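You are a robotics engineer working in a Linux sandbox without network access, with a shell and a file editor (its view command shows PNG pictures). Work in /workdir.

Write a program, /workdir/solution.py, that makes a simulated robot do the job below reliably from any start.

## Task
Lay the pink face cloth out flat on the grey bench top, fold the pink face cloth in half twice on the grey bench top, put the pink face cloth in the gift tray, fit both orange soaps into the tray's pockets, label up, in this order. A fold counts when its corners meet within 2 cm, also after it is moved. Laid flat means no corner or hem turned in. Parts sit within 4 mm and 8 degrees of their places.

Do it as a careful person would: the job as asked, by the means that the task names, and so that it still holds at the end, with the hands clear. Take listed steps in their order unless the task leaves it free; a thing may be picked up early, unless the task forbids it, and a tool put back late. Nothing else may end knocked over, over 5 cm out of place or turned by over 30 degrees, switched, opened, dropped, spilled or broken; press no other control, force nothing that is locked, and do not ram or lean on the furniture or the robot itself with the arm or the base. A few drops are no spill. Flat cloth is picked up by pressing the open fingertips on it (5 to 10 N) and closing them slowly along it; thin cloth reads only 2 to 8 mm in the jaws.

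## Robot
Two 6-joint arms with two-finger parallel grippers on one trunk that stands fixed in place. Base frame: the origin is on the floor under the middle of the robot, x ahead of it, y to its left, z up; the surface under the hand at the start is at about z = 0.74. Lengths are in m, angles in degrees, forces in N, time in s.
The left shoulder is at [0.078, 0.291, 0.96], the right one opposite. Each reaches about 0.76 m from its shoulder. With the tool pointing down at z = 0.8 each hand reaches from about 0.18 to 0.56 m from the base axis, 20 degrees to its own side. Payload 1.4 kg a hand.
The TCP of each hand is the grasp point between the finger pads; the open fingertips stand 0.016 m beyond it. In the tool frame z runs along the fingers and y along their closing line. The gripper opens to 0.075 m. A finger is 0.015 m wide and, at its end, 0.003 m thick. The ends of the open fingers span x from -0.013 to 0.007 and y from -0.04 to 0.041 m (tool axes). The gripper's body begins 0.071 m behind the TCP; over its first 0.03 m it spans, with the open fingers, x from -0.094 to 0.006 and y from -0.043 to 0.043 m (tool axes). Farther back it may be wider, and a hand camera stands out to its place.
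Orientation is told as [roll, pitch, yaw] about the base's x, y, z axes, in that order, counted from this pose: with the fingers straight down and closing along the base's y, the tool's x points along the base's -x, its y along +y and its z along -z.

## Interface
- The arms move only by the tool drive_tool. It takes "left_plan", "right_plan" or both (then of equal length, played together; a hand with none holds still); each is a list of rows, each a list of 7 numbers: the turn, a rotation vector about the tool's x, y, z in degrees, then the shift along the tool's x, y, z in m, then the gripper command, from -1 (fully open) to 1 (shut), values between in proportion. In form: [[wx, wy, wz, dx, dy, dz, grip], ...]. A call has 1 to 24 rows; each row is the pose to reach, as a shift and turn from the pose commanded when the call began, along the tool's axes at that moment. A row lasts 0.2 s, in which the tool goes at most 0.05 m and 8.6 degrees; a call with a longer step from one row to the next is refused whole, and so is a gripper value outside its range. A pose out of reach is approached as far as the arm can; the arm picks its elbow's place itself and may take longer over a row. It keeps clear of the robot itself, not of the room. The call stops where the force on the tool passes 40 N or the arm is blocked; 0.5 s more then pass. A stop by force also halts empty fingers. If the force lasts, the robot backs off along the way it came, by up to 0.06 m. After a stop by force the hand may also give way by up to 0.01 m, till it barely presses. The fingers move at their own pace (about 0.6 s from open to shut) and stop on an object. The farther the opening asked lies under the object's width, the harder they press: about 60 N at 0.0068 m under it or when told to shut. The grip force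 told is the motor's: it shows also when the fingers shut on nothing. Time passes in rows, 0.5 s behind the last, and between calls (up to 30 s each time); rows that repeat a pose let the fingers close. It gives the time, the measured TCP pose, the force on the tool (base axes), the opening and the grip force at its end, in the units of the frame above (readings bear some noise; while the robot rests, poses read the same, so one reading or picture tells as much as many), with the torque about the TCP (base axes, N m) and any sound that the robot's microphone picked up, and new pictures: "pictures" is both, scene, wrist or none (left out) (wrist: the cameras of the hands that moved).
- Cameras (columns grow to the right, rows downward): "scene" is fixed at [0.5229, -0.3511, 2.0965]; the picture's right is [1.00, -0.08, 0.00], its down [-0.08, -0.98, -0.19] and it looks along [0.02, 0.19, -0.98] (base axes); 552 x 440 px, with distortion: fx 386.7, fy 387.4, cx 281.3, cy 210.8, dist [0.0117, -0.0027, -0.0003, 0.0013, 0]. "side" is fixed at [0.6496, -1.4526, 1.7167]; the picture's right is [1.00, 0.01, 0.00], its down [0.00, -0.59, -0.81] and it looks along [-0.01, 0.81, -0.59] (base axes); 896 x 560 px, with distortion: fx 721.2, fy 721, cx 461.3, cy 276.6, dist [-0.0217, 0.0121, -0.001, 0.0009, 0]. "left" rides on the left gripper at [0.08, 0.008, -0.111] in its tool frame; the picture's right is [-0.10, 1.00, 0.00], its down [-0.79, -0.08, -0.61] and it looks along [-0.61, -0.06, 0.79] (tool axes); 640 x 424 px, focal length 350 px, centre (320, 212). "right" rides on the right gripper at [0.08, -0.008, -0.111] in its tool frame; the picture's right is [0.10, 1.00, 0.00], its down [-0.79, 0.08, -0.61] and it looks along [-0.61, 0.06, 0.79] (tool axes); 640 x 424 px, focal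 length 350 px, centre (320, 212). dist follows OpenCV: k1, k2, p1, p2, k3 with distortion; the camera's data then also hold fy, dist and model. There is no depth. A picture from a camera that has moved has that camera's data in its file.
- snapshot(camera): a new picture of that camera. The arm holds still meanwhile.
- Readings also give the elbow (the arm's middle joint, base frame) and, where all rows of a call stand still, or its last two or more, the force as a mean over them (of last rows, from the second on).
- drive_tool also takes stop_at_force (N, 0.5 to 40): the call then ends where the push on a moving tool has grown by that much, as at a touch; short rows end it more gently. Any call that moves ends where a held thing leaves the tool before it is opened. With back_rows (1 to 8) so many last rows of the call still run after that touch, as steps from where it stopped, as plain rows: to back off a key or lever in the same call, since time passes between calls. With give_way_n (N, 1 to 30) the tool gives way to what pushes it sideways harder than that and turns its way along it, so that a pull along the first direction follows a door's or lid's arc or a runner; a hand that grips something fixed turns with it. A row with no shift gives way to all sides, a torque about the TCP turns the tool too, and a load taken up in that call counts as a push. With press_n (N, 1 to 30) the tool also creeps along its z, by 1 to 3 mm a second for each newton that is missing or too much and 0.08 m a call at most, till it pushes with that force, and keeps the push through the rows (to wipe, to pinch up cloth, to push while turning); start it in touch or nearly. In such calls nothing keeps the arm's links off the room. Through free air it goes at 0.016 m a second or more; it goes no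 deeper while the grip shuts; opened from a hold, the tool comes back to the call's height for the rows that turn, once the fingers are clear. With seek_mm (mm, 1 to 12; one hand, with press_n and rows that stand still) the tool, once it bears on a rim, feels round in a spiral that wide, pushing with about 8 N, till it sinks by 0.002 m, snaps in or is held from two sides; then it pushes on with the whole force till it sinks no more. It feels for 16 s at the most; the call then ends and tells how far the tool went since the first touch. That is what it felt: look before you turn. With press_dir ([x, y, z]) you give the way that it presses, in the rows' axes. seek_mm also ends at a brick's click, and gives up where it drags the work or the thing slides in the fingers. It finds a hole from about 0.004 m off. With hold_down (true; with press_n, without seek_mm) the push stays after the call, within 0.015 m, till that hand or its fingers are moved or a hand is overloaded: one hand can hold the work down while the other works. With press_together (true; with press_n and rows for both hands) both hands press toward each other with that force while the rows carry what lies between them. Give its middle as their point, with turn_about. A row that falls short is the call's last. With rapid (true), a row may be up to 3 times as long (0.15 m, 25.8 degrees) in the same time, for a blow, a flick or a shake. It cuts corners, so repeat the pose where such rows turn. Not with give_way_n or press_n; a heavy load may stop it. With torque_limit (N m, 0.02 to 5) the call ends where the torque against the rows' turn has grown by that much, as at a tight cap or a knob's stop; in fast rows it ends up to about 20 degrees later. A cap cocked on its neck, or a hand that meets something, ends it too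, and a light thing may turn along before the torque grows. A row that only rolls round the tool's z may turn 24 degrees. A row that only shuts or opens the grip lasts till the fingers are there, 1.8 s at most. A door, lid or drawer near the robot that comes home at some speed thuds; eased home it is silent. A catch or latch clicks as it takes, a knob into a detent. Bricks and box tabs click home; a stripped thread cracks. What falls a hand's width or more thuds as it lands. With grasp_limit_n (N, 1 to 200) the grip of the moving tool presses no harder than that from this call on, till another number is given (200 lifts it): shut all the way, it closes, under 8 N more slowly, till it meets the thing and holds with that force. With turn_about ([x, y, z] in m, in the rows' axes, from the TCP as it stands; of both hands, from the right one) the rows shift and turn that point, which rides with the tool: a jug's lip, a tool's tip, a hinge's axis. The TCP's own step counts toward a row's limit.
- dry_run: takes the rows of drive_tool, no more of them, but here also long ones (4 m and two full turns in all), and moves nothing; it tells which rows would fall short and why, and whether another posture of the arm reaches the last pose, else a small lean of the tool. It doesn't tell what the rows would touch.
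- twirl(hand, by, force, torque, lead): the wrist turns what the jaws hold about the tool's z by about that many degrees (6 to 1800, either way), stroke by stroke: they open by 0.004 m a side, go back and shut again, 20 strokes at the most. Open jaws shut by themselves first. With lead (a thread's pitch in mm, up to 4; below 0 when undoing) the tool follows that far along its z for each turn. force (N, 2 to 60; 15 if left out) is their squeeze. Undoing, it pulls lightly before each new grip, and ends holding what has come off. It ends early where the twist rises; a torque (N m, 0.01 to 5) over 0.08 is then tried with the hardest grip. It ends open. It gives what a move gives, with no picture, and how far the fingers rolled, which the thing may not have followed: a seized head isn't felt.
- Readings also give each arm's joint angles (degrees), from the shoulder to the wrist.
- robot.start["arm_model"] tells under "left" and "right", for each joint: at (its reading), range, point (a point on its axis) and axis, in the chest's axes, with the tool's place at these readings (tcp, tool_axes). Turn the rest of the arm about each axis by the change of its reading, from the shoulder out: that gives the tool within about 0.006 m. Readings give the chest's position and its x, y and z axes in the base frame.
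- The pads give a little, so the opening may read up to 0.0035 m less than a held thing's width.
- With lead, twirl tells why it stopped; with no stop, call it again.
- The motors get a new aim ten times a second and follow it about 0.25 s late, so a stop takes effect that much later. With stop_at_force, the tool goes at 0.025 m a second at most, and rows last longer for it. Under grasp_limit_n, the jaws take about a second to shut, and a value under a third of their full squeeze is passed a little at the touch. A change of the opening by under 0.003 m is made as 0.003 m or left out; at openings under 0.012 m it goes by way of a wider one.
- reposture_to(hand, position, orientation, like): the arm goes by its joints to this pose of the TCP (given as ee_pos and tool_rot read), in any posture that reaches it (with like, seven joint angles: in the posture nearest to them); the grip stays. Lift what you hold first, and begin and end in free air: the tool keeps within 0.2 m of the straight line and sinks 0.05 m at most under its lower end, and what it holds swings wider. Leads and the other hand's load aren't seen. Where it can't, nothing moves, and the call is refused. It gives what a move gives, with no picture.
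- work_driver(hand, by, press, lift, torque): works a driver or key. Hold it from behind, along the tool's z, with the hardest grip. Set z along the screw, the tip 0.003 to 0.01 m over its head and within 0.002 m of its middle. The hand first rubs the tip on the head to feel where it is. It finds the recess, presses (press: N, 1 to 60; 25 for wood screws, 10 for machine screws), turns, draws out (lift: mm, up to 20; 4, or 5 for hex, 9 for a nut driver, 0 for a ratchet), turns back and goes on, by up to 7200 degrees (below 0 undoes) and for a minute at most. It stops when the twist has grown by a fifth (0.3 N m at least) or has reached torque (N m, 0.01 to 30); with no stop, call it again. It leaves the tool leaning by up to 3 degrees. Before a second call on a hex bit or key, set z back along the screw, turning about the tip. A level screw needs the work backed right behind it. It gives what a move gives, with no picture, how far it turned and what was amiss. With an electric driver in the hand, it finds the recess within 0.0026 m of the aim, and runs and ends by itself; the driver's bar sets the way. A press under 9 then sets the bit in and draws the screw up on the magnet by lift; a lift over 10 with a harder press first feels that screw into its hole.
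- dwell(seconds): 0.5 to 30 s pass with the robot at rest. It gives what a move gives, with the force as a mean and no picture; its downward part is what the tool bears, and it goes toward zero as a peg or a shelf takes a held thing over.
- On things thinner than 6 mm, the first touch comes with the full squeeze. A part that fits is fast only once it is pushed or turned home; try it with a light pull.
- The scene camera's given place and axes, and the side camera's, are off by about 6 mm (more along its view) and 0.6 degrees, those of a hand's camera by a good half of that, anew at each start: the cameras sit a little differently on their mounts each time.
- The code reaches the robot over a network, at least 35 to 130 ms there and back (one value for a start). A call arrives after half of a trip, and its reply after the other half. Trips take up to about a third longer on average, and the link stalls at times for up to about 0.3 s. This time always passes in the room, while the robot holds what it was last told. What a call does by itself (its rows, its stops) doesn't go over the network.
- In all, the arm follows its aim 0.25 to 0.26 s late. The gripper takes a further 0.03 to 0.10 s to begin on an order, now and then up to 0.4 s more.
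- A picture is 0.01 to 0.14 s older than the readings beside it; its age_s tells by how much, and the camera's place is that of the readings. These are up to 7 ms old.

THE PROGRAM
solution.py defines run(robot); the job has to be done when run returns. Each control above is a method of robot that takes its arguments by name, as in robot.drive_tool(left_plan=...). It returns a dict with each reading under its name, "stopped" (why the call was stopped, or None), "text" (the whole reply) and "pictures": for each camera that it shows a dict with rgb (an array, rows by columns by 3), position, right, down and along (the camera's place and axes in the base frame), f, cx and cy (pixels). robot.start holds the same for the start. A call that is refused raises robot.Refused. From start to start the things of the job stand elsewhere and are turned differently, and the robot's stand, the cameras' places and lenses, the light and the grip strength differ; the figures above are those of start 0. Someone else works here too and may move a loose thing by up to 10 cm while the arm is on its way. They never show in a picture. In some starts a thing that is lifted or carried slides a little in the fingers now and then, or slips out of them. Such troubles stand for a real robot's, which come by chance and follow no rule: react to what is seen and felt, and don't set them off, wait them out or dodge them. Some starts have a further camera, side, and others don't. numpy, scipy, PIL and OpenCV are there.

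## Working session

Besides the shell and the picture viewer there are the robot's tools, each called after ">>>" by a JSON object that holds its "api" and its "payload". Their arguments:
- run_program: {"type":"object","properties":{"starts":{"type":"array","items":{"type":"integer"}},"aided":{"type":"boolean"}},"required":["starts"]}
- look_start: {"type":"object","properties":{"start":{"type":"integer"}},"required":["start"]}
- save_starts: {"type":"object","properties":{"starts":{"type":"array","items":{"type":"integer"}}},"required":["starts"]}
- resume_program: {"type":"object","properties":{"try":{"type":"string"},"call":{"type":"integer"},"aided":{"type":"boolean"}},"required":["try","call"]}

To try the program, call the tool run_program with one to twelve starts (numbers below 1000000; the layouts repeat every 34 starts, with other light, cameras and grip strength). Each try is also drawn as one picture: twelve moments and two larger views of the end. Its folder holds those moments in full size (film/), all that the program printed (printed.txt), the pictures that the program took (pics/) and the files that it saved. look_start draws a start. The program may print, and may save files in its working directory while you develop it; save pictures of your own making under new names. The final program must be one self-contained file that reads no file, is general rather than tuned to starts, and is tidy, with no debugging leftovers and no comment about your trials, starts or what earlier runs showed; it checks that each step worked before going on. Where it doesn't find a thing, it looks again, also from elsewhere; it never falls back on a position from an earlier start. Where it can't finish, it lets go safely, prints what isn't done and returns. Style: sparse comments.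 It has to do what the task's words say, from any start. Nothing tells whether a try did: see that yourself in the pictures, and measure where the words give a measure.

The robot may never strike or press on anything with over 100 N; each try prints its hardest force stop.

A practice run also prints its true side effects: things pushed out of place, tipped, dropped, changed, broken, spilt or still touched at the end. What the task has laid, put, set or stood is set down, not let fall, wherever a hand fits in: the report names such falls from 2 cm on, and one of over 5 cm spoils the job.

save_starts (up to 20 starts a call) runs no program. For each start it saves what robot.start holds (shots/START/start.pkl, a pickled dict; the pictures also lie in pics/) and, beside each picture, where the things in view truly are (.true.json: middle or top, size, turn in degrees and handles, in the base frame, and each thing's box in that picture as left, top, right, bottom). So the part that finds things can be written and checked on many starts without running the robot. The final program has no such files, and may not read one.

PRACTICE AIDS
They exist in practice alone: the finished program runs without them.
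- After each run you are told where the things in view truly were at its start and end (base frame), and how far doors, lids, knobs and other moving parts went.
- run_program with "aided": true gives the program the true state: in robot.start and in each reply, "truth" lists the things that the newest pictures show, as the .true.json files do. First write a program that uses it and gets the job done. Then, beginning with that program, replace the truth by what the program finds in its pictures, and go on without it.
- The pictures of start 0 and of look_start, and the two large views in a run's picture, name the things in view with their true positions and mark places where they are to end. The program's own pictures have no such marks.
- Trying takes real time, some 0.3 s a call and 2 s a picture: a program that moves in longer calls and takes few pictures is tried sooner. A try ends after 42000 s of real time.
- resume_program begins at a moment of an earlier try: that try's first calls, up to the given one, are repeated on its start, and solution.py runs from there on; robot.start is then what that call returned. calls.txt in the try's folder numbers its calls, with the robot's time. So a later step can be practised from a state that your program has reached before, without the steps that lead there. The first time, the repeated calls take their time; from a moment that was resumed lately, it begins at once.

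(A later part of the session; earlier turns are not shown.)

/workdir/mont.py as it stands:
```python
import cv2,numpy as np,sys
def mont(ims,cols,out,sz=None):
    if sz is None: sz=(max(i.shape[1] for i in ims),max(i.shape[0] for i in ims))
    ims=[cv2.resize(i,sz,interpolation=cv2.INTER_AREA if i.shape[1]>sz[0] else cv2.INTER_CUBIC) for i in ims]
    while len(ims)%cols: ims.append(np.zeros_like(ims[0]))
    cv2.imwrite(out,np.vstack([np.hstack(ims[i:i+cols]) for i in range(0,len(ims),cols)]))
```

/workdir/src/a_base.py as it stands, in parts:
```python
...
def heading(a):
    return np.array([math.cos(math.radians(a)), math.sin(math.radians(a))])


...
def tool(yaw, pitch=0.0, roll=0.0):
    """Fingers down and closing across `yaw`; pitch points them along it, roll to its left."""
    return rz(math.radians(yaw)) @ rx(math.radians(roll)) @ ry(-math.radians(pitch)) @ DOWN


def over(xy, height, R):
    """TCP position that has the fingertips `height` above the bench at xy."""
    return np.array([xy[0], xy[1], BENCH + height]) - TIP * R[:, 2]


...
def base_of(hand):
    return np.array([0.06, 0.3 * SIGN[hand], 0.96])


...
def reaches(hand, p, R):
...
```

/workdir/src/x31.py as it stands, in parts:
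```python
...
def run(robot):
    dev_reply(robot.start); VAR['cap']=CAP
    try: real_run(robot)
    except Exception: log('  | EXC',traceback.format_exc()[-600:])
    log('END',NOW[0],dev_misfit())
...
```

```bash
cd /workdir; cat src/z_dev.py src/x31.py src/x38.py mk.sh; cat t8.py
```

```text
import time, traceback
np.set_printoptions(precision=3, suppress=True, linewidth=220)
LOG = open('log.txt', 'w'); T0 = time.time(); TRUTH = {}; NOW = [0]; VAR = {}
def log(*a): print(*a, file=LOG, flush=True)
def dev_reply(r):
    NOW[0] = r.get('time_s', NOW[0])
    soaps = []
    for t in r.get('truth') or []:
        TRUTH[t['name']] = t
        if 'guest soap' in t['name']: soaps.append(t)
    if soaps: TRUTH['soaps'] = soaps
    extra = [l for l in r['text'].split('\n') if l.startswith(('stopped', 'left hand', 'right hand', 'sound', 'heard'))]
    if extra: log('  |', str(extra)[:230])
def dev_show(rig, hands, tag):
    for h in ([hands] if isinstance(hands, str) else hands):
        p, R = rig.pose(h); L = rig.reply
        log(f"  {tag:7s} t={L['time_s']:.0f} {h[0]} p={p} e={((p - rig.arms[h].goal[0]) * 1000).round(1)} rot={np.round(L[h + '_tool_rot'])} F={np.round(L.get(h + '_mean force', L[h + '_wrist_force']))} w={L[h + '_width']} ff={L[h + '_finger_force']}")
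def dev_side(rig):
    try: dev_reply(rig.robot.snapshot(camera='side'))
    except Exception: pass
def dev_outline(o):
    c = TRUTH.get('pink face cloth'); s = ''
    if c:
        oc = np.array(c['own_corners']); s = f"open={c['lies_open']} top={c['top_z']} oc={oc.round(3).tolist()}"
    log(f"LOOK t={NOW[0]:.0f}/{time.time() - T0:.0f} area={o.area / CLOTH ** 2:.2f} angles={[round(k.angle) for k in o.corners]} {s}")
def dev_gaps(tag, u, v):
    c = TRUTH.get('pink face cloth')
    if not c: return
    oc = np.array(c['own_corners']); B = np.array([u, v])
    log('GAPS', tag, ' '.join(f"{i}-{j}:{((B @ (oc[i, :2] - oc[j, :2])) * 1000).round().astype(int).tolist()}" for i, j in ((1, 0), (2, 3), (0, 3), (1, 2))), 'z', ((oc[:, 2] - BENCH) * 1000).round().astype(int).tolist(), 'max', round(1000 * max(norm(a[:2] - b[:2]) for a in oc for b in oc)))
def which(robot):
    k = np.array(robot.start['pictures']['scene']['position'])
    return min(KEYS, key=lambda i: np.linalg.norm(KEYS[i] - k))

def dev_pose(pose): return f"{(pose[0] * 1000).round(1)} {Rot.from_matrix(pose[1]).as_euler('xyz', degrees=True).round(1)}".replace('  ', ' ')
def dev_misfit():
    t = TRUTH.get('wooden gift tray')
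    if not t: return ''
    tray = level_pose(t['centre'], 0.772, t['yaw'])
    fits = [(misfit(level_pose(s['centre'], s['centre'][2], s['yaw']), tray, k), s['tilt']) for s in TRUTH.get('soaps', []) for k in (0, 1)]
    return ' '.join(f"true {(f[0][0] * 1000).round(1)} {f[0][1]:.0f} {f[1]}" for f in fits if norm(f[0][0][:2]) < 0.04) + f" tray {t['centre'][:2]} {t['yaw']}"

def dev_resync(rig):
    for h in HANDS:
        R = tool(55 * SIGN[h]); p = over((0.21, 0.53 * SIGN[h]), 0.17, R)
        rig.reply = rig.robot.reposture_to(hand=h, position=p.tolist(), orientation=Rot.from_matrix(R @ DOWN).as_euler('xyz', degrees=True).tolist())
        rig.arms[h].sent = rig.arms[h].goal = (p, R)
def true_pairs(u, v):
    """fold 1: {hand: top - bottom}"""
    oc = np.array(TRUTH['pink face cloth']['own_corners']); k = np.argsort(-oc[:, :2] @ v); out = {}
    for h, pair in zip(HANDS, (k[:2], k[2:])):
        b, t = pair[np.argsort(oc[pair, 2])]; out[h] = (t, b)
    return out
def dev_state(tag, u, v):
    c = TRUTH['pink face cloth']; oc = np.array(c['own_corners']); B = np.array([u, v]); P = VAR.get('pairs')
    if not P: return
    r = lambda a: np.round(np.asarray(a) * 1000).astype(int).tolist()
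    A, Bq, C, D = P['right'][1], P['right'][0], P['left'][0], P['left'][1]
    d = lambda i, j: r(B @ (oc[i, :2] - oc[j, :2]))
    far = norm(oc[A, :2] - oc[D, :2]) > 0.15
    log('ST', tag, f"B-A{d(Bq, A)} C-D{d(C, D)}" if far else f"B{d(Bq, A)} C{d(C, A)} D{d(D, A)} max={round(1000 * max(norm(a[:2] - b[:2]) for a in oc for b in oc))}",
        'z', r(oc[[A, Bq, C, D], 2] - BENCH), 'A', r(B @ oc[A, :2]), *(['D', r(B @ oc[D, :2])] if far else []), 'top', r(c['top_z'] - BENCH), f't={NOW[0]:.0f}')
    SHOTS.append((NOW[0], tag, oc[[A, Bq, C, D]].tolist())); __import__('json').dump(SHOTS, open('shots.json', 'w'))
SHOTS = []
dev_gaps = dev_state
def dev_track(tag, job, u, v):
    """own corners (ordered as at the flat look) and fingertips, in u, v"""
    oc = np.array(TRUTH['pink face cloth']['own_corners'])[VAR['order']]; B = np.array([u, v])
    r = lambda a: np.round(np.asarray(a) * 1000).astype(int).tolist()
    f = lambda p: r(np.r_[B @ p[:2], p[2] - BENCH])
    log('TR', tag, 'L tip', f(tips(*job.rig.pose('left'))), 'C', f(oc[0]), 'D', f(oc[3]), 'sh', r(B @ job.shift['left']), '| R tip', f(tips(*job.rig.pose('right'))), 'B', f(oc[1]), 'A', f(oc[2]), 'sh', r(B @ job.shift['right']), 'top', r(TRUTH['pink face cloth']['top_z'] - BENCH))
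def dev_order(quad):
    oc = np.array(TRUTH['pink face cloth']['own_corners'])[:, :2]
    VAR['order'] = k = [int(np.argmin(np.linalg.norm((oc - oc.mean(0)) - (q - quad.mean(0)), axis=1))) for q in quad]
    VAR['pairs'] = dict(left=(k[0], k[3]), right=(k[1], k[2]))
def dev_bite(job, spots, u, v):
    job.rig.stay(HANDS, pictures='wrist'); dev_reply(job.rig.robot.snapshot(camera='scene')); dev_track('pinch', job, u, v)
    oc = np.array(TRUTH['pink face cloth']['own_corners'])[VAR['order']]
    log('BITE', *[f"{h[0]} gauged {(s.at - s.mark) @ u * 1000:.0f} true {265 - (oc[j, :2] - oc[i, :2]) @ u * 1000:.0f}" for (h, s), (i, j) in zip(spots.items(), ((0, 3), (1, 2)))])
def dev_view(job, tag, hand, xy, way):
    P = VAR['pairs']; oc = np.array(TRUTH['pink face cloth']['own_corners'])[[P['right'][1], P['right'][0], P['left'][0], P['left'][1]]]
    rig = job.rig; pic = dict(rig.reply['pictures'][hand]); pic['rgb'] = np.asarray(pic['rgb'], np.uint8)
    __import__('pickle').dump(dict(pic=pic, pose=rig.pose(hand), hand=hand, xy=xy + job.shift[hand], way=way, oc=oc, mounts=rig.arms[hand].mounts, floor=job.floor[hand]), open(f'view_{tag}_{NOW[0]:.0f}.pkl', 'wb'))
    log('  view', tag, hand)

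def dev_tray(job, o):
    w = job.spine; c = points_of(job.tray, BED)[:2]; rel = (o.points - c) @ np.array([w, left_of(w)]).T
    log('BED along', (rel[:, 0].min() * 1000).round(), (rel[:, 0].max() * 1000).round(), 'across', (rel[:, 1].min() * 1000).round(), (rel[:, 1].max() * 1000).round(), 'area', round(o.area / CLOTH ** 2, 3), 'overhang', round(job.overhang(o.points), 3), 'tray', job.tray[0][:2].round(3))
def quiet(f):
    def g(*a, **k):
        try: return f(*a, **k)
        except (KeyError, TypeError): return None
    return g
dev_state, dev_track, dev_order, dev_misfit = map(quiet, (dev_state, dev_track, dev_order, dev_misfit))
def dev_crease(job, quad, u, v, turns):
    if not VAR.get('crease'): return
    rig, keep, out = job.rig, dict(job.shift), []
    for corner, s, R in ((quad[1], 1, turns[1]), (quad[0], -1, turns[0])):
        spot = Spot(corner + s * 0.04 * v + 0.035 * u, corner + s * 0.035 * v, R)
        above = lambda z: job.paths({'left': [spot.stop(0.053, z)]})
        rig.travel({'left': above(0.07)['left'][0][:2]}, 0.053, then=above(0.035), hold=1)
        rig.settle(['left'], 0.003, 2); rig.stay(['left'], pictures='wrist')
        c = job.sight('left', quad, spot.mark, 0.03, z=0.011)
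        out += [np.array([u, v]) @ (job.shift['left'] - keep['left']) * 1000 if c is not None else None]
        job.shift = dict(keep); rig.rise(['left'], 0.07)
    log('CREASE', out)

def dev_phase(job, tag, layers):
    if VAR.get('phase') and layers == 1 and 'uv' in VAR:
        job.rig.stay(HANDS, pictures='wrist'); dev_track(tag, job, *VAR['uv']); dev_show(job.rig, HANDS, tag)

def dev_pat(job, tag, pins):
    job.rig.stay(list(pins), pictures='wrist'); w = pins['left'].inward
    dev_state(tag + str(3 - len(pins)), *(VAR['uv'] if len(pins) == 2 else (w, left_of(w))))
real_run=run
def run(robot):
    dev_reply(robot.start); VAR['cap']=CAP
    try: real_run(robot)
    except Exception: log('  | EXC',traceback.format_exc()[-600:])
    log('END',NOW[0],dev_misfit())
CAP=900
real_run=run
def run(robot):
    dev_reply(robot.start); VAR['cap']=CAP
    Soaps.fill=lambda self:None
    put=Cloth.put_in
    def put_in(self, outline):
        if not outline.is_folded(0.5,0.5): return outline
        VAR['cap']=CAP+80; put(self, outline); raise TimeoutError
    Cloth.put_in=put_in
    try: real_run(robot)
    except TimeoutError: pass
    except Exception: log('  | EXC',traceback.format_exc()[-600:])
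    log('END',NOW[0],dev_misfit())
CAP=240
#!/bin/sh
cd /workdir; cat src/a_base.py src/b_vision.py src/c_rig.py $(ls src/d_*.py 2>/dev/null) src/e_cloth.py $(ls src/f_*.py 2>/dev/null) src/z_dev.py keys.py "$@" > solution.py
from t4 import *
R=load(sys.argv[1:])
for c in R:
    r,s=c['name'].split('_'); t=open(f'runs/{r}_start{s}/log.txt').read(); c['v']=(re.findall(r'VARIANT (\d+)',t) or ['-'])[0]
for c in sorted(R,key=lambda c:c['v']):
    T=c['tr']; s=c['s']; t=T[-1]
    print(c['name'].ljust(9),c['v'],'L',*[f'{x:4.0f}' for x in c['sp'][:,0]],'R',*[f'{x:4.0f}' for x in c['sp'][:,1]],f"| last CD {t[3]-t[6]:.0f},{t[4]-t[7]:.0f} BA {t[14]-t[17]:.0f},{t[15]-t[18]:.0f} | dD {c['pr'][10]-t[6]:.0f},{c['pr'][11]-t[7]:.0f} dA {c['pr'][8]-t[17]:.0f},{c['pr'][9]-t[18]:.0f} | BA",*[f'{x:3.0f}' for x in s[:2]],'CD',*[f'{x:3.0f}' for x in s[2:4]],'z',*[f'{x:.0f}' for x in s[5:7]], *(['f2',*[f'{x:3.0f}' for x in c['f2']]] if c['f2'] else []))
for v in sorted({c['v'] for c in R}):
    X=np.array([c['s'][:4] for c in R if c['v']==v]); print(v,len(X),X.mean(0).round(1),X.std(0).round(1))
```

```bash
cd /workdir; cat mm.py; ls runs/086_start1171/pics | tail -70 | tr '\n' ' '; python3 mm.py 2 086_start1171,314_right 086_start1171,316_right 086_start1171,361_right 086_start1171,290_right 2>&1 | tail -3; cat src/b_vision.py | sed -n 1,140p
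```

```text
import cv2,sys
from mont import mont
ims=[]
for a in sys.argv[2:]:
    run,*ns=a.split(',')
    for n in ns:
        import glob
        f=glob.glob(f'runs/{run}/pics/{n}*.png')[0]; im=cv2.imread(f)
        if 'scene' in f:
            import numpy as np
            h=cv2.cvtColor(im,cv2.COLOR_BGR2LAB)[...,1].astype(int); h=cv2.blur(h.astype(np.float32),(15,15)); y,x=np.unravel_index(h.argmax(),h.shape)
            im=cv2.resize(cv2.getRectSubPix(im,(150,100),(float(x),float(y))),(640,424),interpolation=cv2.INTER_CUBIC)
        elif 'side' not in f: im=im[::-1,::-1].copy()
        cv2.putText(im,run[4:]+' '+n,(3,24),0,0.8,(0,0,255),2); ims.append(im)
mont(ims,int(sys.argv[1]),'v/m0.png',(400,265))
256_right.json 256_right.png 259_right.json 259_right.png 261_right.json 261_right.png 263_right.json 263_right.png 269_scene.json 269_scene.png 271_right.json 271_right.png 273_right.json 273_right.png 275_right.json 275_right.png 277_right.json 277_right.png 279_right.json 279_right.png 283_right.json 283_right.png 288_right.json 288_right.png 293_right.json 293_right.png 294_right.json 294_right.png 301_right.json 301_right.png 304_right.json 304_right.png 305_right.json 305_right.png 307_right.json 307_right.png 312_scene.json 312_scene.png 314_right.json 314_right.png 316_right.json 316_right.png 321_right.json 321_right.png 323_right.json 323_right.png 325_right.json 325_right.png 329_right.json 329_right.png 334_right.json 334_right.png 335_right.json 335_right.png 340_right.json 340_right.png 342_right.json 342_right.png 343_right.json 343_right.png 349_right.json 349_right.png 353_right.json 353_right.png 358_right.json 358_right.png 359_right.json 359_right.png 361_right.json 361_right.png     f=glob.glob(f'runs/{run}/pics/{n}*.png')[0]; im=cv2.imread(f)
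      ~~~~~~~~~~~~~~~~~~~~~~~~~~~~~~~~~~~~~~^^^
IndexError: list index out of range
# ---------------------------------------------------------------- pictures

# Corners of a finger in the tool frame, y counted outward from its pad.
FINGER = np.array([[0.008, 0, 0.016], [0.008, 0.003, 0.016], [-0.013, 0, 0.016], [-0.013, 0.003, 0.016],
                   [0.007, 0.025, -0.05], [0.007, -0.001, -0.05], [-0.05, -0.001, -0.05],
                   [-0.04, 0.028, -0.05], [0.007, 0.025, -0.075]])
HOUSING = np.array([[x, y, z] for x in (0.006, -0.09) for y in (-0.046, 0.046) for z in (-0.056, -0.1)])


class View:
    """A picture with its camera, and its colours as measured against the grey bench."""

    def __init__(self, picture):
        self.rgb = np.asarray(picture['rgb'], np.float32)
        self.at = np.array(picture['position'], float)
        u, _, vt = np.linalg.svd([picture['right'], picture['down'], picture['along']])
        self.axes = u @ vt
        self.K = np.array([[picture['f'], 0, picture['cx']],
                           [0, picture.get('fy') or picture['f'], picture['cy']], [0, 0, 1.0]])
        self.dist = np.array(np.zeros(5) if picture.get('dist') is None else picture['dist'], float)
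        self.seen = np.ones(self.rgb.shape[:2], np.uint8)
        self.grey = None

    def pixels(self, points):
        c = (np.asarray(points, float) - self.at) @ self.axes.T
        depth = np.maximum(c[..., 2], 1e-3)
        x, y = c[..., 0] / depth, c[..., 1] / depth
        k1, k2, p1, p2, k3 = self.dist
        r2 = np.minimum(x * x + y * y, 2.0)
        g = 1 + r2 * (k1 + r2 * (k2 + r2 * k3))
        x, y = x * g + 2 * p1 * x * y + p2 * (r2 + 2 * x * x), y * g + p1 * (r2 + 2 * y * y) + 2 * p2 * x * y
        return np.stack([self.K[0, 0] * x + self.K[0, 2], self.K[1, 1] * y + self.K[1, 2]], -1)

    def hide(self, points):
        hull = cv2.convexHull(self.pixels(points).astype(np.int32))
        cv2.fillConvexPoly(self.seen, hull, 0)
        cv2.polylines(self.seen, [hull], True, 0, 4)

    def hide_gripper(self, p, R, width):
        for part in [HOUSING] + [(FINGER + [0, width / 2, 0]) * [1, s, 1] for s in (1, -1)]:
            self.hide(p + part @ R.T)

    def hide_pink(self):
        r, g, b = cv2.split(cv2.blur(self.rgb, (5, 5)) / self.grey)
        pink = (r > 1.1 * g) & (g - b < 0.03 * g + 0.4 * (r - g))
        pink = cv2.morphologyEx(pink.astype(np.uint8), cv2.MORPH_OPEN, np.ones((7, 7), np.uint8))
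        self.seen[cv2.dilate(pink, np.ones((9, 9), np.uint8)) > 0] = 0

    def mount_error(self, p, R, width):
        """How far the camera sits from its given place, in tool axes, going by the fingertips."""
        ends = p + np.array([[0.007, s * (width / 2 + 0.0016), TIP] for s in (1, -1)]) @ R.T
        grey = cv2.GaussianBlur(self.rgb.mean(2), (0, 0), 0.8)
        found = []
        for u, v in self.pixels(ends).astype(int):
            window = grey[v - 30:v + 40, u - 32:u + 33]
            dark, bright = np.percentile(window, (4, 60))
            labels = cv2.connectedComponents((window < (dark + bright) / 2).astype(np.uint8))[1]
            rows, columns = np.nonzero(labels == np.bincount(labels[-1], minlength=2)[1:].argmax() + 1)
            if bright < 1.6 * dark or not len(rows) or rows.min() < 3:
                return None
            end = columns[rows < rows.min() + 3]
            if np.ptp(end) > 14:
                return None
            found.append([u - 32 + end.mean(), v - 30 + rows.min() - 0.5])
        fit = least_squares(lambda d: (self.pixels(ends - R @ d) - found).ravel(), np.zeros(3), x_scale=0.001)
        return fit.x if abs(fit.fun).max() < 4 and norm(fit.x) < 0.015 else None

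    def balance(self, region, cast=0.25):
        """Take the least reddish of the common tones as the bench's grey; returns the camera's colour cast so far."""
        rgb = cv2.blur(self.rgb, (5, 5))
        px = rgb[(region > 0) & (rgb.max(2) < 250) & (rgb.min(2) > 45)][::3]
        red, blue = np.log(px[:, [0, 2]] / px[:, 1:2]).T
        if len(px) > 2000:
            cast = np.clip(np.percentile(red, 15), -0.25, cast)
        plain = (abs(red - cast) < 0.145) & (abs(blue + 0.05 + 0.5 * cast) < 0.18)
        self.grey = np.median(px[plain], 0) if plain.sum() > 200 else np.full(3, 160.0)
        return cast


class Patch:
    """A view redrawn from straight above on a level plane; columns run along x, rows along y."""

    def __init__(self, view, low, high, res, z=BENCH + 0.003):
        self.low, self.res = np.array(low, float), res
        xs, ys = np.meshgrid(np.arange(low[0], high[0], res), np.arange(low[1], high[1], res))
        uv = view.pixels(np.stack([xs, ys, np.full_like(xs, z)], -1)).astype(np.float32)
        rgb = cv2.remap(view.rgb, uv, None, cv2.INTER_LINEAR, borderMode=cv2.BORDER_REPLICATE)
        self.seen = cv2.remap(view.seen, uv, None, cv2.INTER_NEAREST) > 0
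        self.xy = np.stack([xs, ys], -1)
        rgb = cv2.GaussianBlur(rgb, (0, 0), 0.8)
        self.glare = rgb[..., 0] > 249
        rgb = rgb * (view.grey[1] / view.grey)
        self.light = rgb[..., 1] / view.grey[1]
        self.red = (rgb[..., 0] - rgb[..., 1]) / (rgb[..., 1] + 12)
        self.yellow = (rgb[..., 1] - rgb[..., 2]) / (rgb[..., 1] + 12)
        self.rgb = rgb  #DEV

    def place(self, px):
        return self.low + np.asarray(px, float) * self.res

    def pink(self):
        level = np.where(self.yellow < 0.03 + 0.4 * self.red, self.red, 0).astype(np.float32)
        size = int(0.03 / self.res) | 1
        smooth = cv2.blur(level, (size // 5 | 1, size // 5 | 1))
        peak = cv2.dilate(smooth, np.ones((size, size), np.uint8))
        # The cloth is the first thing to be overexposed, and then loses its colour.
        mask = (level > np.clip(0.5 * peak, 0.06, 0.17)) | (self.glare & (self.yellow < 0.09))
        mask &= self.seen & (self.light > 0.2)
        return cv2.morphologyEx(mask.astype(np.uint8), cv2.MORPH_OPEN, np.ones((3, 3), np.uint8))

    def wood(self):
        return ramp(self.yellow, 0.08, 0.18) * ramp(self.red, -0.08, -0.02) * self.seen

    def mean_over(self, level, yaw, *boxes):
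        """At each place, the mean level in boxes (x, y, half length, half width) turned by yaw."""
        half = int(max(math.hypot(abs(x) + a, abs(y) + b) for x, y, a, b in boxes) / self.res) + 2
        xy = np.stack(np.meshgrid(*[np.arange(-half, half + 1) * self.res] * 2), -1)
        u, v = xy @ heading(yaw), xy @ heading(yaw + 90)
        kernel = sum(np.clip(0.5 + np.minimum(a - abs(u - x), b - abs(v - y)) / self.res, 0, 1)
                     for x, y, a, b in boxes)
        return cv2.filter2D(level.astype(np.float32), -1, kernel / kernel.sum(), borderType=cv2.BORDER_CONSTANT)


def ramp(level, start, end):
    return np.clip((level - start) / (end - start), 0, 1)


def fit_line(points):
    middle = points.mean(0)
    return middle, np.linalg.svd(points - middle, full_matrices=False)[2][0]


def crossing(a, b):
    return a[0] + a[1] * np.linalg.solve(np.c_[a[1], -b[1]], b[0] - a[0])[0]


class Corner:
    def __init__(self, index, xy, inward, angle):
        self.index, self.xy, self.inward, self.angle = index, xy, inward, angle
```

```bash
cd /workdir; cat > w1.py <<'E'
import cv2,sys
from mont import mont
ims=[]
for a in sys.argv[2:]:
    run,*ns=a.split(',')
    for n in ns:
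        import glob
        f=glob.glob(f'runs/{run}/pics/{n}*.png')[0]; im=cv2.imread(f)
        cv2.putText(im,run[4:]+' '+n,(3,24),0,0.8,(0,0,255),2); ims.append(im)
mont(ims,int(sys.argv[1]),'v/m0.png',(560,371))
E
python3 w1.py 2 086_start1171,271_right,273_right,314_right,316_right,321_right,361_right; grep -n "SURVEY" -A60 runs/086_start1171/log.txt | cut -c1-220 | tail -100
```

```text
202-  bring   t=306 r p=[ 0.269 -0.157  0.771] e=[ 1.   0.7 -0.6] rot=[  7.  -3. -79.] F=[ 1. -2.  4.] w=0.057 ff=0.0
203-  at soap [ 0.2 -2.2 14.7] [179.8  0.6 -0.4] want [ 0. 0. 16.] [180.  0. -0.] {'soap': [1.0, 1.0, 1.0, 1.0, 0.54, 1.0, 1.0]}
204-  grip    t=309 r p=[ 0.268 -0.157  0.77 ] e=[-0.4  0.4 -1.5] rot=[  7.  -3. -79.] F=[ 1. -1.  3.] w=0.0396 ff=16.2
205-  | ['stopped in row 5 (right hand): the held thing left the tool; the commanded pose is now the measured one']
206-  reposture t=317 r p=[ 0.207 -0.526  0.925] e=[-2.5  3.8 -1.2] rot=[  0.   1. -55.] F=[-2.  4. -1.] w=0.0747 ff=0.0
207:SURVEY 316.0 [ 0.439 -0.209  0.775] -108 [array([ 0.234, -0.254,  0.754]), array([ 0.322, -0.158,  0.754])] {'rough': 1.02, 'tray': (1.02, 0.8796980250336671), 'soaps': [0.2, 0.12, 0.05]}
208-PLAN right [-0.4 -0. 17.8] [168.  0. 90.] 0 0
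209-  soap [ 0.244 -0.25   0.754] {'soaps': [0.87, 0.05], 'soap': [0.97, 0.97, 0.97, 0.97, 0.97, 0.97, 0.97]} [ 247.6 -250.4 750.1] [-8.9 2.4 85.4]
210-  bring   t=323 r p=[ 0.249 -0.249  0.792] e=[ 1.2  0.8 -1.9] rot=[-2.  3. -5.] F=[ 2. -1.  2.] w=0.0717 ff=0.1
211-  soap [ 0.244 -0.246  0.75 ] {'soaps': [0.92, 0.04], 'soap': [0.99, 0.99, 0.45, 0.99, 0.99, 0.99, 0.99]} [ 246.3 -247.2 750.5] [-4.2 1.3 85.4]
212-  bring   t=326 r p=[ 0.25  -0.246  0.767] e=[ 1.8  0.8 -1.5] rot=[-1.  7. -4.] F=[-5.  0.  3.] w=0.0717 ff=0.1
213-  at soap [ 3.4 -1.3 16.5] [168.9 -0.3 90.6] want [-0.4 -0. 17.8] [168.  0. 90.] {'soap': [0.99, 0.99, 0.99, 0.99, 0.99, 0.99, 0.99]}
214-  grip    t=329 r p=[ 0.251 -0.246  0.767] e=[ 2.2  0.8 -1.5] rot=[-1.  7. -4.] F=[-4.  1.  2.] w=0.0516 ff=16.3
215-  held [ 3.9 0.3 16.2] [168.4 -0.1 90.3] {'soap': [0.99, 0.99, 0.99, 0.99, 0.99, 0.99, 0.99]}
216-  held [ 5.3 0. 16.4] [169.6  0.1 90.2] {'soap': [1.0, 1.0, 1.0, 1.0, 1.0, 1.0, 1.0]}
217-  tray [ 459.3 -208.8 767.8] [  0.4  -1.3 -111.4] {'rough': 0.43, 'tray': [0.61, 0.98, 0.98, 0.98, 0.98, 0.98, 0.98, 0.98, 0.98, 0.98]}
218-  MISFIT [-14.498  -5.487  47.938] 3.9 2.0 | true [-16.   -5.8  49. ] 4 4 tray [0.449, -0.204] -107.0
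219-  bring   t=339 r p=[ 0.462 -0.326  0.813] e=[-1.4 -0.1 -0.2] rot=[  -0.    9. -111.] F=[-8.  3.  0.] w=0.0516 ff=17.0
220-  held [ 5.4 -0.1 16.2] [169.6 -0.  90.4] {'soap': [1.0, 1.0, 1.0, 1.0, 1.0, 1.0, 1.0]}
221-  tray [ 459.8 -207.9 767.7] [  0.5  -1.2 -111.2] {'tray': [0.99]}
222-  MISFIT [-1.887 -1.783 28.167] -0.5 0.9 | true [-2.6 -1.7 29. ] -1 2 tray [0.449, -0.204] -107.0
223-  bring   t=344 r p=[ 0.462 -0.325  0.798] e=[-1.9 -0.3 -0.1] rot=[   0.    9. -111.] F=[-1.  1. -5.] w=0.0516 ff=17.1
224-  held [ 5.5 -0.2 15.9] [169.2 -0.4 90.4] {'soap': [1.0, 1.0, 1.0, 1.0, 1.0, 1.0, 1.0]}
225-  tray [ 460.2 -207.2 769.4] [  0.4  -0.8 -111.2] {'tray': [0.99]}
226-  MISFIT [-1.927 -1.691 13.271] -0.2 1.3 | true [-2.6 -1.7 13. ] 0 2 tray [0.449, -0.204] -107.0
227-  bring   t=350 r p=[ 0.463 -0.324  0.8  ] e=[-1.1  0.2  1.6] rot=[   0.   10. -111.] F=[-7.  2.  1.] w=0.0516 ff=16.5
228-  held [ 5.1 0. 16.3] [169.5 -0.2 90.4] {'soap': [1.0, 1.0, 1.0, 1.0, 1.0, 1.0, 1.0]}
229-  tray [ 459.7 -206.5 768.2] [  0.1  -0.9 -111.1] {'tray': [0.99]}
230-  MISFIT [-0.59  -1.161 16.51 ] -0.2 0.5 | true [-1.6 -1.4 17. ] 0 3 tray [0.449, -0.204] -107.0
231-  lower   t=354 r p=[ 0.47  -0.326  0.792] e=[ 5.7 -2.6 11.4] rot=[   2.   10. -110.] F=[ 4. -1.  2.] w=0.0516 ff=16.7
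232-  held [ 5.6 -0.4 15.8] [169.2 -0.4 90.5] {'soap': [0.97, 0.97, 0.97, 0.97, 0.97, 0.97, 0.97]}
233-  tray [ 460.3 -206.  768.8] [  0.4  -0.8 -111.1] {'tray': [0.98]}
234-  MISFIT [ 6.325 -1.022  7.604] -0.0 1.0 | true [ 5.4 -0.3  8. ] 0 3 tray [0.449, -0.204] -107.0
235-  bring   t=361 r p=[ 0.464 -0.323  0.798] e=[-0.9 -0.4 -1. ] rot=[   0.   10. -111.] F=[ 6. -2. -3.] w=0.0516 ff=16.6
236-  held [ 5.9 -0.6 15.6] [168.7 -0.5 90.5] {'soap': [0.99, 0.99, 0.99, 0.99, 0.99, 0.99, 0.99]}
237-  tray [ 460.3 -204.8 769.4] [  0.3  -0.8 -111. ] {'tray': [0.99]}
238-  MISFIT [-1.165 -1.162 13.498] -0.2 0.9 | true [-1.6 -1.4 13. ] 0 2 tray [0.449, -0.204] -107.0
239-  bring   t=364 r p=[ 0.464 -0.321  0.798] e=[-0.4  0.1 -0.2] rot=[   1.   10. -110.] F=[ 7. -3. -2.] w=0.0516 ff=16.6
240-  held [ 5.2 0.1 16.1] [169.3 -0.1 90.4] {'soap': [0.97, 0.97, 0.97, 0.97, 0.97, 0.97, 0.97]}
241-  tray [ 460. -205.1 769.7] [  0.3  -0.8 -110.9] {'tray': [0.99]}
242-  MISFIT [-1.155  0.914 12.839] -0.0 0.7 | true [-2.2  0.5 13. ] 0 3 tray [0.449, -0.204] -107.0
243-  lower   t=369 r p=[ 0.465 -0.323  0.786] e=[ 1.1 -2.7  3.6] rot=[   1.    9. -110.] F=[ 6. -3. -1.] w=0.0516 ff=16.6
244-  held [ 5.1 -0.2 15.8] [168.5 -0.4 90.5] {'soap': [0.99, 0.99, 0.99, 0.99, 0.99, 0.99, 0.99]}
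245-  tray [ 460.3 -205.5 769.2] [  0.3  -0.8 -111.1] {'tray': [0.97]}
246-  MISFIT [ 0.35  -0.64   1.095] 0.2 0.7 | true [-0.7 -1.1  1. ] 0 2 tray [0.449, -0.204] -107.0
247-  SEATED [ 0.696 -0.919 -0.414] -0.6 4.1 | true [ 0.3 -0.8  0. ] 0 0 tray [0.448, -0.204] -107.0 {'soap': [1.0, 1.0, 1.0, 1.0, 1.0, 1.0, 1.0], 'tray': [0.94]}
248:SURVEY 376.0 [ 0.439 -0.209  0.774] -108 [array([ 0.322, -0.158,  0.754])] {'rough': 0.99, 'tray': (0.99, 0.8286002760642786), 'soaps': [0.29, 0.12, 0.05]}
249-PLAN right [ 0. 0. 16.] [180.  0. 90.] 1 0
250-  soap [ 0.332 -0.152  0.754] {'soaps': [0.19, 0.13, 0.05], 'soap': [0.99, 0.99, 0.99, 0.99, 0.99, 0.99, 0.99]} [ 334.8 -152.3 747.4] [-5.  0.4 70.2]
251-  bring   t=383 r p=[ 0.334 -0.151  0.79 ] e=[0.9 0.4 0.3] rot=[ -0.  -5. -20.] F=[ 2. -1.  3.] w=0.0705 ff=0.1
252-  soap [ 0.331 -0.148  0.747] {'soaps': [0.2, 0.13, 0.11], 'soap': [1.0, 1.0, 1.0, 1.0, 1.0, 1.0, 1.0]} [ 333.5 -149.5 746.8] [-4.8 -0.1 70.4]
253-  bring   t=389 r p=[ 0.33  -0.15   0.764] e=[-2.1 -0.7  0.9] rot=[ -0.  -4. -20.] F=[3. 0. 7.] w=0.0705 ff=0.4
254-  at soap [-0.8 1.9 17.1] [-180.   0.9  89.8] want [ 0. 0. 16.] [180.  0. 90.] {'soap': [1.0, 1.0, 1.0, 1.0, 1.0, 1.0, 1.0]}
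255-  grip    t=392 r p=[ 0.329 -0.15   0.762] e=[-3.3 -1.3 -0.3] rot=[ -0.  -4. -20.] F=[ 1. -0.  7.] w=0.0516 ff=15.9
256-  held [-1.8 0.5 16.3] [179.9  0.6 89.9] {'soap': [1.0, 1.0, 1.0, 1.0, 1.0, 1.0, 1.0]}
257-  held [-1. -0.2 16.5] [-179.6  1.1  89.9] {'soap': [1.0, 1.0, 1.0, 1.0, 1.0, 1.0, 1.0]}
258-  tray [ 457.5 -214.4 769.3] [  1.7  -1.3 -111.5] {'tray': [0.92]}
259-  MISFIT [-11.975  -3.048  51.64 ] 4.5 2.2 | true [-14.9  -1.3  52. ] 4 176 true [-0.7 -1.1  0. ] 0 0 tray [0.449, -0.204] -107.0
260-  bring   t=401 r p=[ 0.378 -0.288  0.8  ] e=[-0.3  0.6  0.6] rot=[   1.   -2. -112.] F=[ 5. -2. -3.] w=0.0516 ff=16.4
261-  held [-0.8 -0.1 16.2] [-179.6  0.9  90. ] {'soap': [1.0, 1.0, 1.0, 1.0, 1.0, 1.0, 1.0]}
262-  tray [ 456.8 -210.8 769.7] [  1.8  -1.2 -111.1] {'tray': [0.9]}
263-  MISFIT [ 0.763 -2.09  14.526] -0.5 0.3 | true [-1.3 -1.3 16. ] -1 178 true [-0.7 -1.1  0. ] 0 0 tray [0.449, -0.204] -107.0
264-  bring   t=406 r p=[ 0.378 -0.285  0.8  ] e=[0.4 1.2 0.4] rot=[   1.   -1. -111.] F=[-7.  1.  0.] w=0.0516 ff=15.6
265-  held [-0.8 -0.1 16.1] [-179.5  1.  90. ] {'soap': [1.0, 1.0, 1.0, 1.0, 1.0, 1.0, 1.0]}
266-  tray [ 456.9 -211.2 770. ] [  1.8  -0.7 -111.1] {'tray': [0.88]}
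267-  MISFIT [-0.186  1.646 15.04 ] 0.4 0.2 | true [-1.5  2.8 16. ] 0 178 true [-0.7 -1.1  0. ] 0 0 tray [0.449, -0.204] -107.0
268-  lower   t=410 r p=[ 0.384 -0.287  0.792] e=[ 5.6 -0.1 10.2] rot=[   2.   -0. -111.] F=[ 4. -0.  4.] w=0.0516 ff=16.3
269-  held [-0.6 -0. 14.6] [177.9  0.2 90.2] {'soap': [1.0, 1.0, 1.0, 1.0, 1.0, 1.0, 1.0]}
270-  tray [ 457.6 -210.  770.3] [  1.8  -0.6 -111.1] {'tray': [0.88]}
271-  MISFIT [5.69  0.697 7.013] 0.1 1.2 | true [4.2 1.4 8. ] 0 177 true [-0.7 -1.1  0. ] 0 0 tray [0.449, -0.204] -107.0
272-  bring   t=416 r p=[ 0.378 -0.285  0.799] e=[-0.1 -0.1  0.4] rot=[   1.   -1. -111.] F=[ 5. -1. -3.] w=0.0516 ff=16.5
273-  held [-1. -0.2 16.1] [179.3  1.  90. ] {'soap': [1.0, 1.0, 1.0, 1.0, 1.0, 1.0, 1.0]}
274-  tray [ 456.6 -210.5 769.8] [  1.7  -1.1 -111. ] {'tray': [0.9]}
275-  MISFIT [ 0.347  0.43  13.922] -0.1 0.6 | true [-1.2  1.9 15. ] 0 178 true [-0.7 -1.1  0. ] 0 0 tray [0.449, -0.204] -107.0
276-  bring   t=418 r p=[ 0.377 -0.285  0.799] e=[ 0.1 -0.6  0. ] rot=[   1.   -1. -111.] F=[ 5. -1. -3.] w=0.0516 ff=16.1
277-  held [-0.7 -0.3 16.4] [179.4  1.  89.9] {'soap': [1.0, 1.0, 1.0, 1.0, 1.0, 1.0, 1.0]}
278-  tray [ 457. -210.4 770.3] [  1.7  -0.8 -111.1] {'tray': [0.89]}
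279-  MISFIT [-1.616  0.745 13.836] 0.4 0.5 | true [-3.4  2.2 15. ] 0 178 true [-0.7 -1.1  0. ] 0 0 tray [0.449, -0.204] -107.0
280-  lower   t=422 r p=[ 0.381 -0.282  0.791] e=[3.4 2.3 8.4] rot=[   1.    1. -111.] F=[ 5. -1.  4.] w=0.0516 ff=16.1
281-  held [-1. -0.3 16.1] [178.9  0.6 90. ] {'soap': [0.98, 0.98, 0.98, 0.98, 0.98, 0.98, 0.98]}
282-  tray [ 457. -210.2 769.7] [  1.7  -0.7 -111.1] {'rough': 0.31, 'tray': [0.85, 0.85, 0.85, 0.42, 0.85, 0.48, 0.85, 0.48, 0.58, 0.48]}
283-  MISFIT [1.197 4.577 5.955] 0.1 1.1 | true [-0.1  5.3  7. ] 0 176 true [-0.7 -1.1  0. ] 0 0 tray [0.449, -0.204] -107.0
284-  bring   t=428 r p=[ 0.376 -0.284  0.799] e=[-0.8 -0.  -0.4] rot=[   1.   -0. -111.] F=[ 5. -1. -2.] w=0.0516 ff=16.0
285-  held [-0.8 0.1 15.8] [179.5  0.8 89.9] {'soap': [1.0, 1.0, 1.0, 1.0, 1.0, 1.0, 1.0]}
286-  tray [ 457.8 -210.7 770.2] [  1.8  -1.1 -111.1] {'tray': [0.89]}
287-  MISFIT [-2.78   0.928 13.377] 0.1 0.4 | true [-4.3  1.9 14. ] 0 178 true [-0.7 -1.1  0. ] 0 0 tray [0.449, -0.204] -107.0
288-  bring   t=432 r p=[ 0.377 -0.288  0.799] e=[-0.8 -0.  -0.3] rot=[   1.   -1. -112.] F=[ 6. -0. -2.] w=0.0516 ff=15.8
289-  held [-0.7 -0. 15.9] [179.4  0.8 90. ] {'soap': [1.0, 1.0, 1.0, 1.0, 1.0, 1.0, 1.0]}
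290-  tray [ 458.1 -213.2 770.1] [  1.8  -1.1 -111.4] {'tray': [0.9]}
291-  MISFIT [-1.794 -0.232 13.722] -0.1 0.2 | true [-3.1  1.3 15. ] 0 178 true [-0.7 -1.1  0. ] 0 0 tray [0.449, -0.204] -107.0
292-  bring   t=438 r p=[ 0.378 -0.289  0.799] e=[ 0.2  1.  -0.4] rot=[   1.   -0. -112.] F=[ 5. -2. -2.] w=0.0516 ff=16.0
293-  held [-1.1 0. 16. ] [179.3  0.6 90. ] {'soap': [1.0, 1.0, 1.0, 1.0, 1.0, 1.0, 1.0]}
294-  tray [ 457.4 -211.  770. ] [  1.7  -1.1 -111.2] {'tray': [0.9]}
295-  MISFIT [ 0.6   -3.004 13.509] -0.3 0.2 | true [-1.3 -1.3 15. ] -1 178 true [-0.7 -1.1  0. ] 0 0 tray [0.449, -0.204] -107.0
296-  lower   t=442 r p=[ 0.379 -0.288  0.785] e=[ 1.7 -0.3  2.9] rot=[   1.   -0. -111.] F=[ 7. -1.  1.] w=0.0516 ff=15.7
297-  held [-1.2 -0.3 15.9] [178.4 -0.1 90. ] {'soap': [0.89, 0.88, 0.89, 0.88, 0.9, 0.9, 0.88]}
298-  tray [ 457.2 -210.8 770.1] [  1.8  -0.8 -111.1] {'tray': [0.88]}
299-  MISFIT [ 1.612 -1.604  0.261] -0.3 0.1 | true [-0.6 -0.1  1. ] 0 178 true [-0.7 -1.1  0. ] 0 0 tray [0.449, -0.204] -107.0
300-  SEATED [ 1.241 -1.251 -0.693] -0.3 3.1 | true [-0.6 -0.1  0. ] 0 180 true [-0.7 -1.1  0. ] 0 0 tray [0.449, -0.204] -107.0 {'soap': [1.0, 1.0, 1.0, 1.0, 1.0, 1.0, 1.0], 'tray': [0.86]}
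301-END 449.4 true [-0.6 -0.1  0. ] 0 180 true [-0.7 -1.1  0. ] 0 0 tray [0.449, -0.204] -107.0
```

View /workdir/v/m0.png

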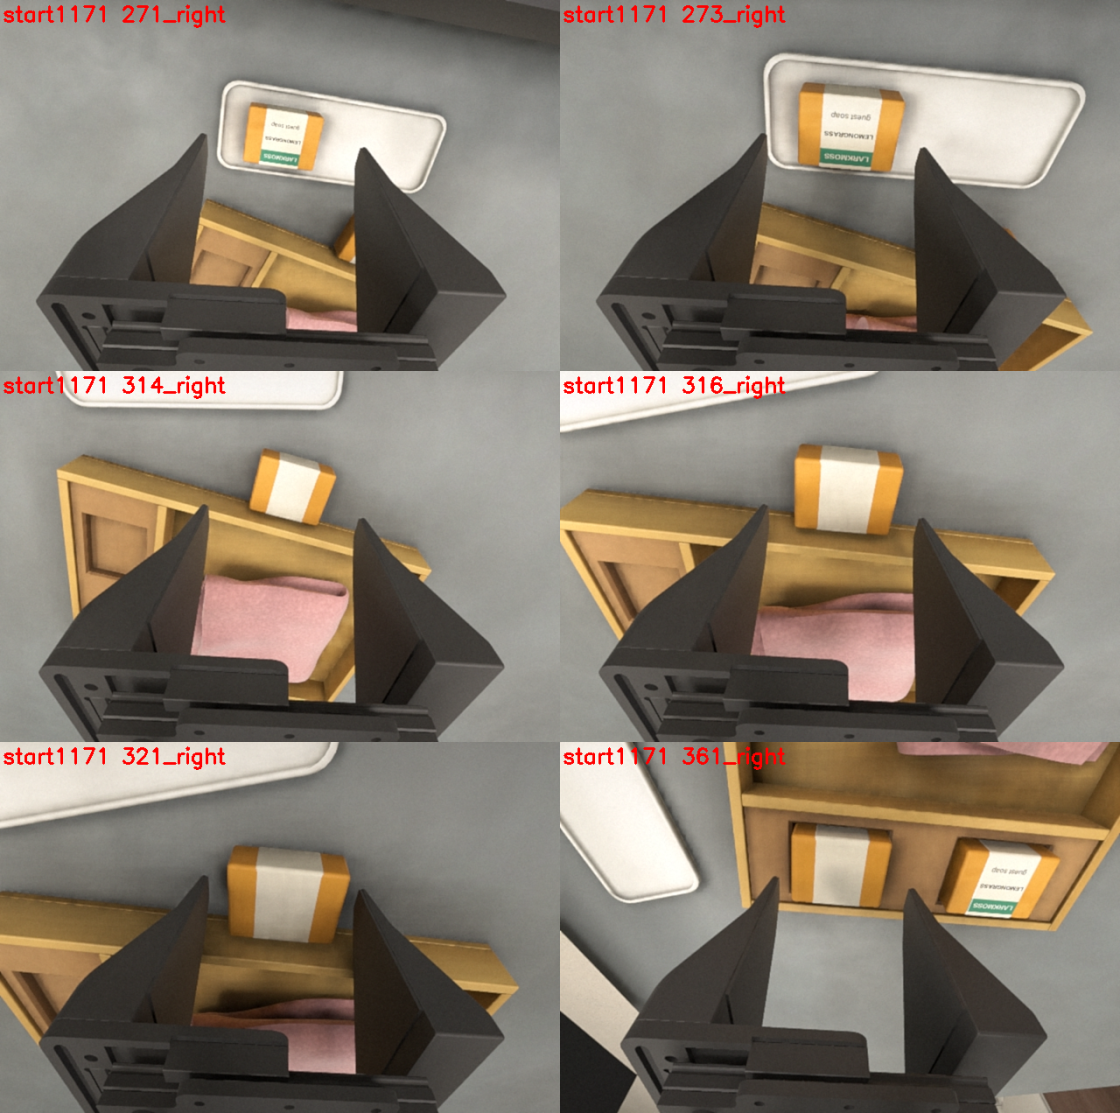

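```bash
cd /workdir; cat > w2.py <<'E'
exec(open('src/a_base.py').read())
for r in np.arange(0.22,0.62,0.03):
    xy=base_of('left')[:2]+r*heading(-20)
    ok=[p for p in range(-60,80,2) if all(reaches('left',over(xy,z,tool(-20,p)),tool(-20,p)) for z in (0.01,0.07))]
    ok2=[p for p in range(-60,80,2) if all(reaches('left',over(xy,z,tool(-110,p)),tool(-110,p)) for z in (0.01,0.07))]
    print(round(r,2),ok and (ok[0],ok[-1]),ok2 and (ok2[0],ok2[-1]))
E
python3 w2.py; cat fake.py | head -60; cat strip.py
```

```text
0.22 (-42, -4) (-20, 36)
0.25 (-38, 6) (-38, 38)
0.28 (-32, 24) (-60, 40)
0.31 (-28, 52) (-60, 42)
0.34 (-22, 58) (-60, 44)
0.37 (-18, 60) (-60, 46)
0.4 (-12, 64) (-60, 48)
0.43 (-8, 66) (-56, 50)
0.46 (-2, 70) (-48, 50)
0.49 (6, 72) (-32, 44)
0.52 (12, 76) []
0.55 (18, 78) []
0.58 (26, 78) []
0.61 (32, 78) []
# dry check: kinematic robot with a painted flat cloth
import pickle,json,sys,numpy as np,cv2
G={}; exec(open('solution.py').read(),G); globals().update({k:v for k,v in G.items() if not k.startswith('__')})
import os
SEQ=eval(os.environ.get('SEQ','[0,1,2,3,4]'))
class Fake:
    class Refused(Exception): pass
    def __init__(s,n):
        s.start=pickle.load(open(f'shots/{n}/start.pkl','rb')); s.start['truth']=json.load(open(f'shots/{n}/pics/000_scene.true.json'))['things']; s.st=dict(s.start); s.looks=0
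        s.polys=[None,[(.54,.28),(.30,.27),(.29,.02),(.46,.04),(.53,.15)],[(.575,.283),(.31,.283),(.31,.018),(.575,.018)],[(.47,.283),(.335,.283),(.335,.018),(.47,.018)],[(.47,.15),(.335,.15),(.335,.018),(.47,.018)],[(.415,.128),(.28,.128),(.28,-.008),(.415,-.008)]]
        v=View(s.start['pictures']['scene']); v.balance(v.seen); o=find_cloth(v); s.polys[0]=o.points; t=find_tray(v); G['find_tray']=lambda view,*a:t; s.polys.append(points_of(t,BED+np.array([[1,1,0],[-1,1,0],[-1,-1,0],[1,-1,0]])*0.068)[:,:2])
    def paint(s,cam):
        cam=dict(cam); im=np.full(cam['rgb'].shape,150,np.uint8); P=np.array(s.polys[SEQ[min(max(s.looks-1,0),len(SEQ)-1)]]); P=np.vstack([np.linspace(a,b,30) for a,b in zip(P,np.roll(P,-1,0))])
        cv2.fillPoly(im,[np.clip(View(cam).pixels(np.c_[P,np.full(len(P),0.743)]),-5000,5000).astype(np.int32)],(220,160,162)); cam['rgb']=im; return cam
    def drive_tool(s,**k):
        s.st=dict(s.st); s.st['text']=''; s.st['pictures']={}
        for h in('left','right'):
            if h+'_plan' in k:
                rows=np.array(k[h+'_plan']); assert len(rows)<=24
                assert np.linalg.norm(np.diff(np.vstack([np.zeros(3),rows[:,3:6]]),axis=0),axis=1).max()<=(0.15 if k.get("rapid") else 0.05)
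                R=Rot.from_euler('xyz',s.st[h+'_tool_rot'],degrees=True).as_matrix()@DOWN; r=rows[-1]
                p=np.array(s.st[h+'_ee_pos'])+R@r[3:6]; R=R@Rot.from_rotvec(r[:3],degrees=True).as_matrix()
                s.st[h+'_ee_pos']=list(p); s.st[h+'_tool_rot']=list(Rot.from_matrix(R@DOWN).as_euler('xyz',degrees=True))
                s.st[h+'_width']=max(float(os.environ.get("W",0.008)),(1-r[6])/2*SPAN); s.st[h+'_finger_force']=50*(r[6]>0.9)
                if k.get('pictures'):
                    g=SIGN[h]; A=np.array([[-0.10*g,1,0],[-.79,-.08*g,-.61],[-.61,-.06*g,.79]])@R.T
                    s.st['pictures'][h]=s.paint(dict(s.start['pictures'][h],position=p+R@[0.08,0.008*g,-0.111],right=A[0],down=A[1],along=A[2]))
        s.st['time_s']+=0.2*len(rows)+0.6
        return s.st
    def reposture_to(s,hand,position,orientation):
        s.st=dict(s.st); s.st[hand+'_ee_pos']=position; s.st[hand+'_tool_rot']=orientation; return s.st
    def dry_run(s,**k):
        assert all(len(v)<=24 for v in k.values()); return dict(text='every row is in reach')
    def snapshot(s,camera):
        s.looks+=camera=='scene'; return dict(truth=s.start['truth'],text='',pictures={camera:s.paint(s.start['pictures'][camera])})
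for n in map(int,sys.argv[1:]):
    f=Fake(n); G['run'](f); print(n,f.st['time_s'])
import re
s=''.join(open(f'src/{n}.py').read() for n in ('a_base','b_vision','c_rig','d_things','e_cloth','f_soap','g_run'))
s='\n'.join(l for l in s.split('\n') if '#DEV' not in l)
s=re.sub(r'\n+(# -{20})',r'\n\n\n\1',s); s=re.sub(r'\n{4,}','\n\n\n',s).rstrip()+'\n'
assert not re.search(r'\b(VAR|DBG|log\(|dev_|NOW|TRUTH)',s.replace('np.log(','')),re.findall(r'.*\b(?:VAR|DBG|log\(|dev_|NOW|TRUTH).*',s)
open('solution.py','w').write(s); compile(s,'solution.py','exec'); print(len(s.split('\n')),'lines')
```

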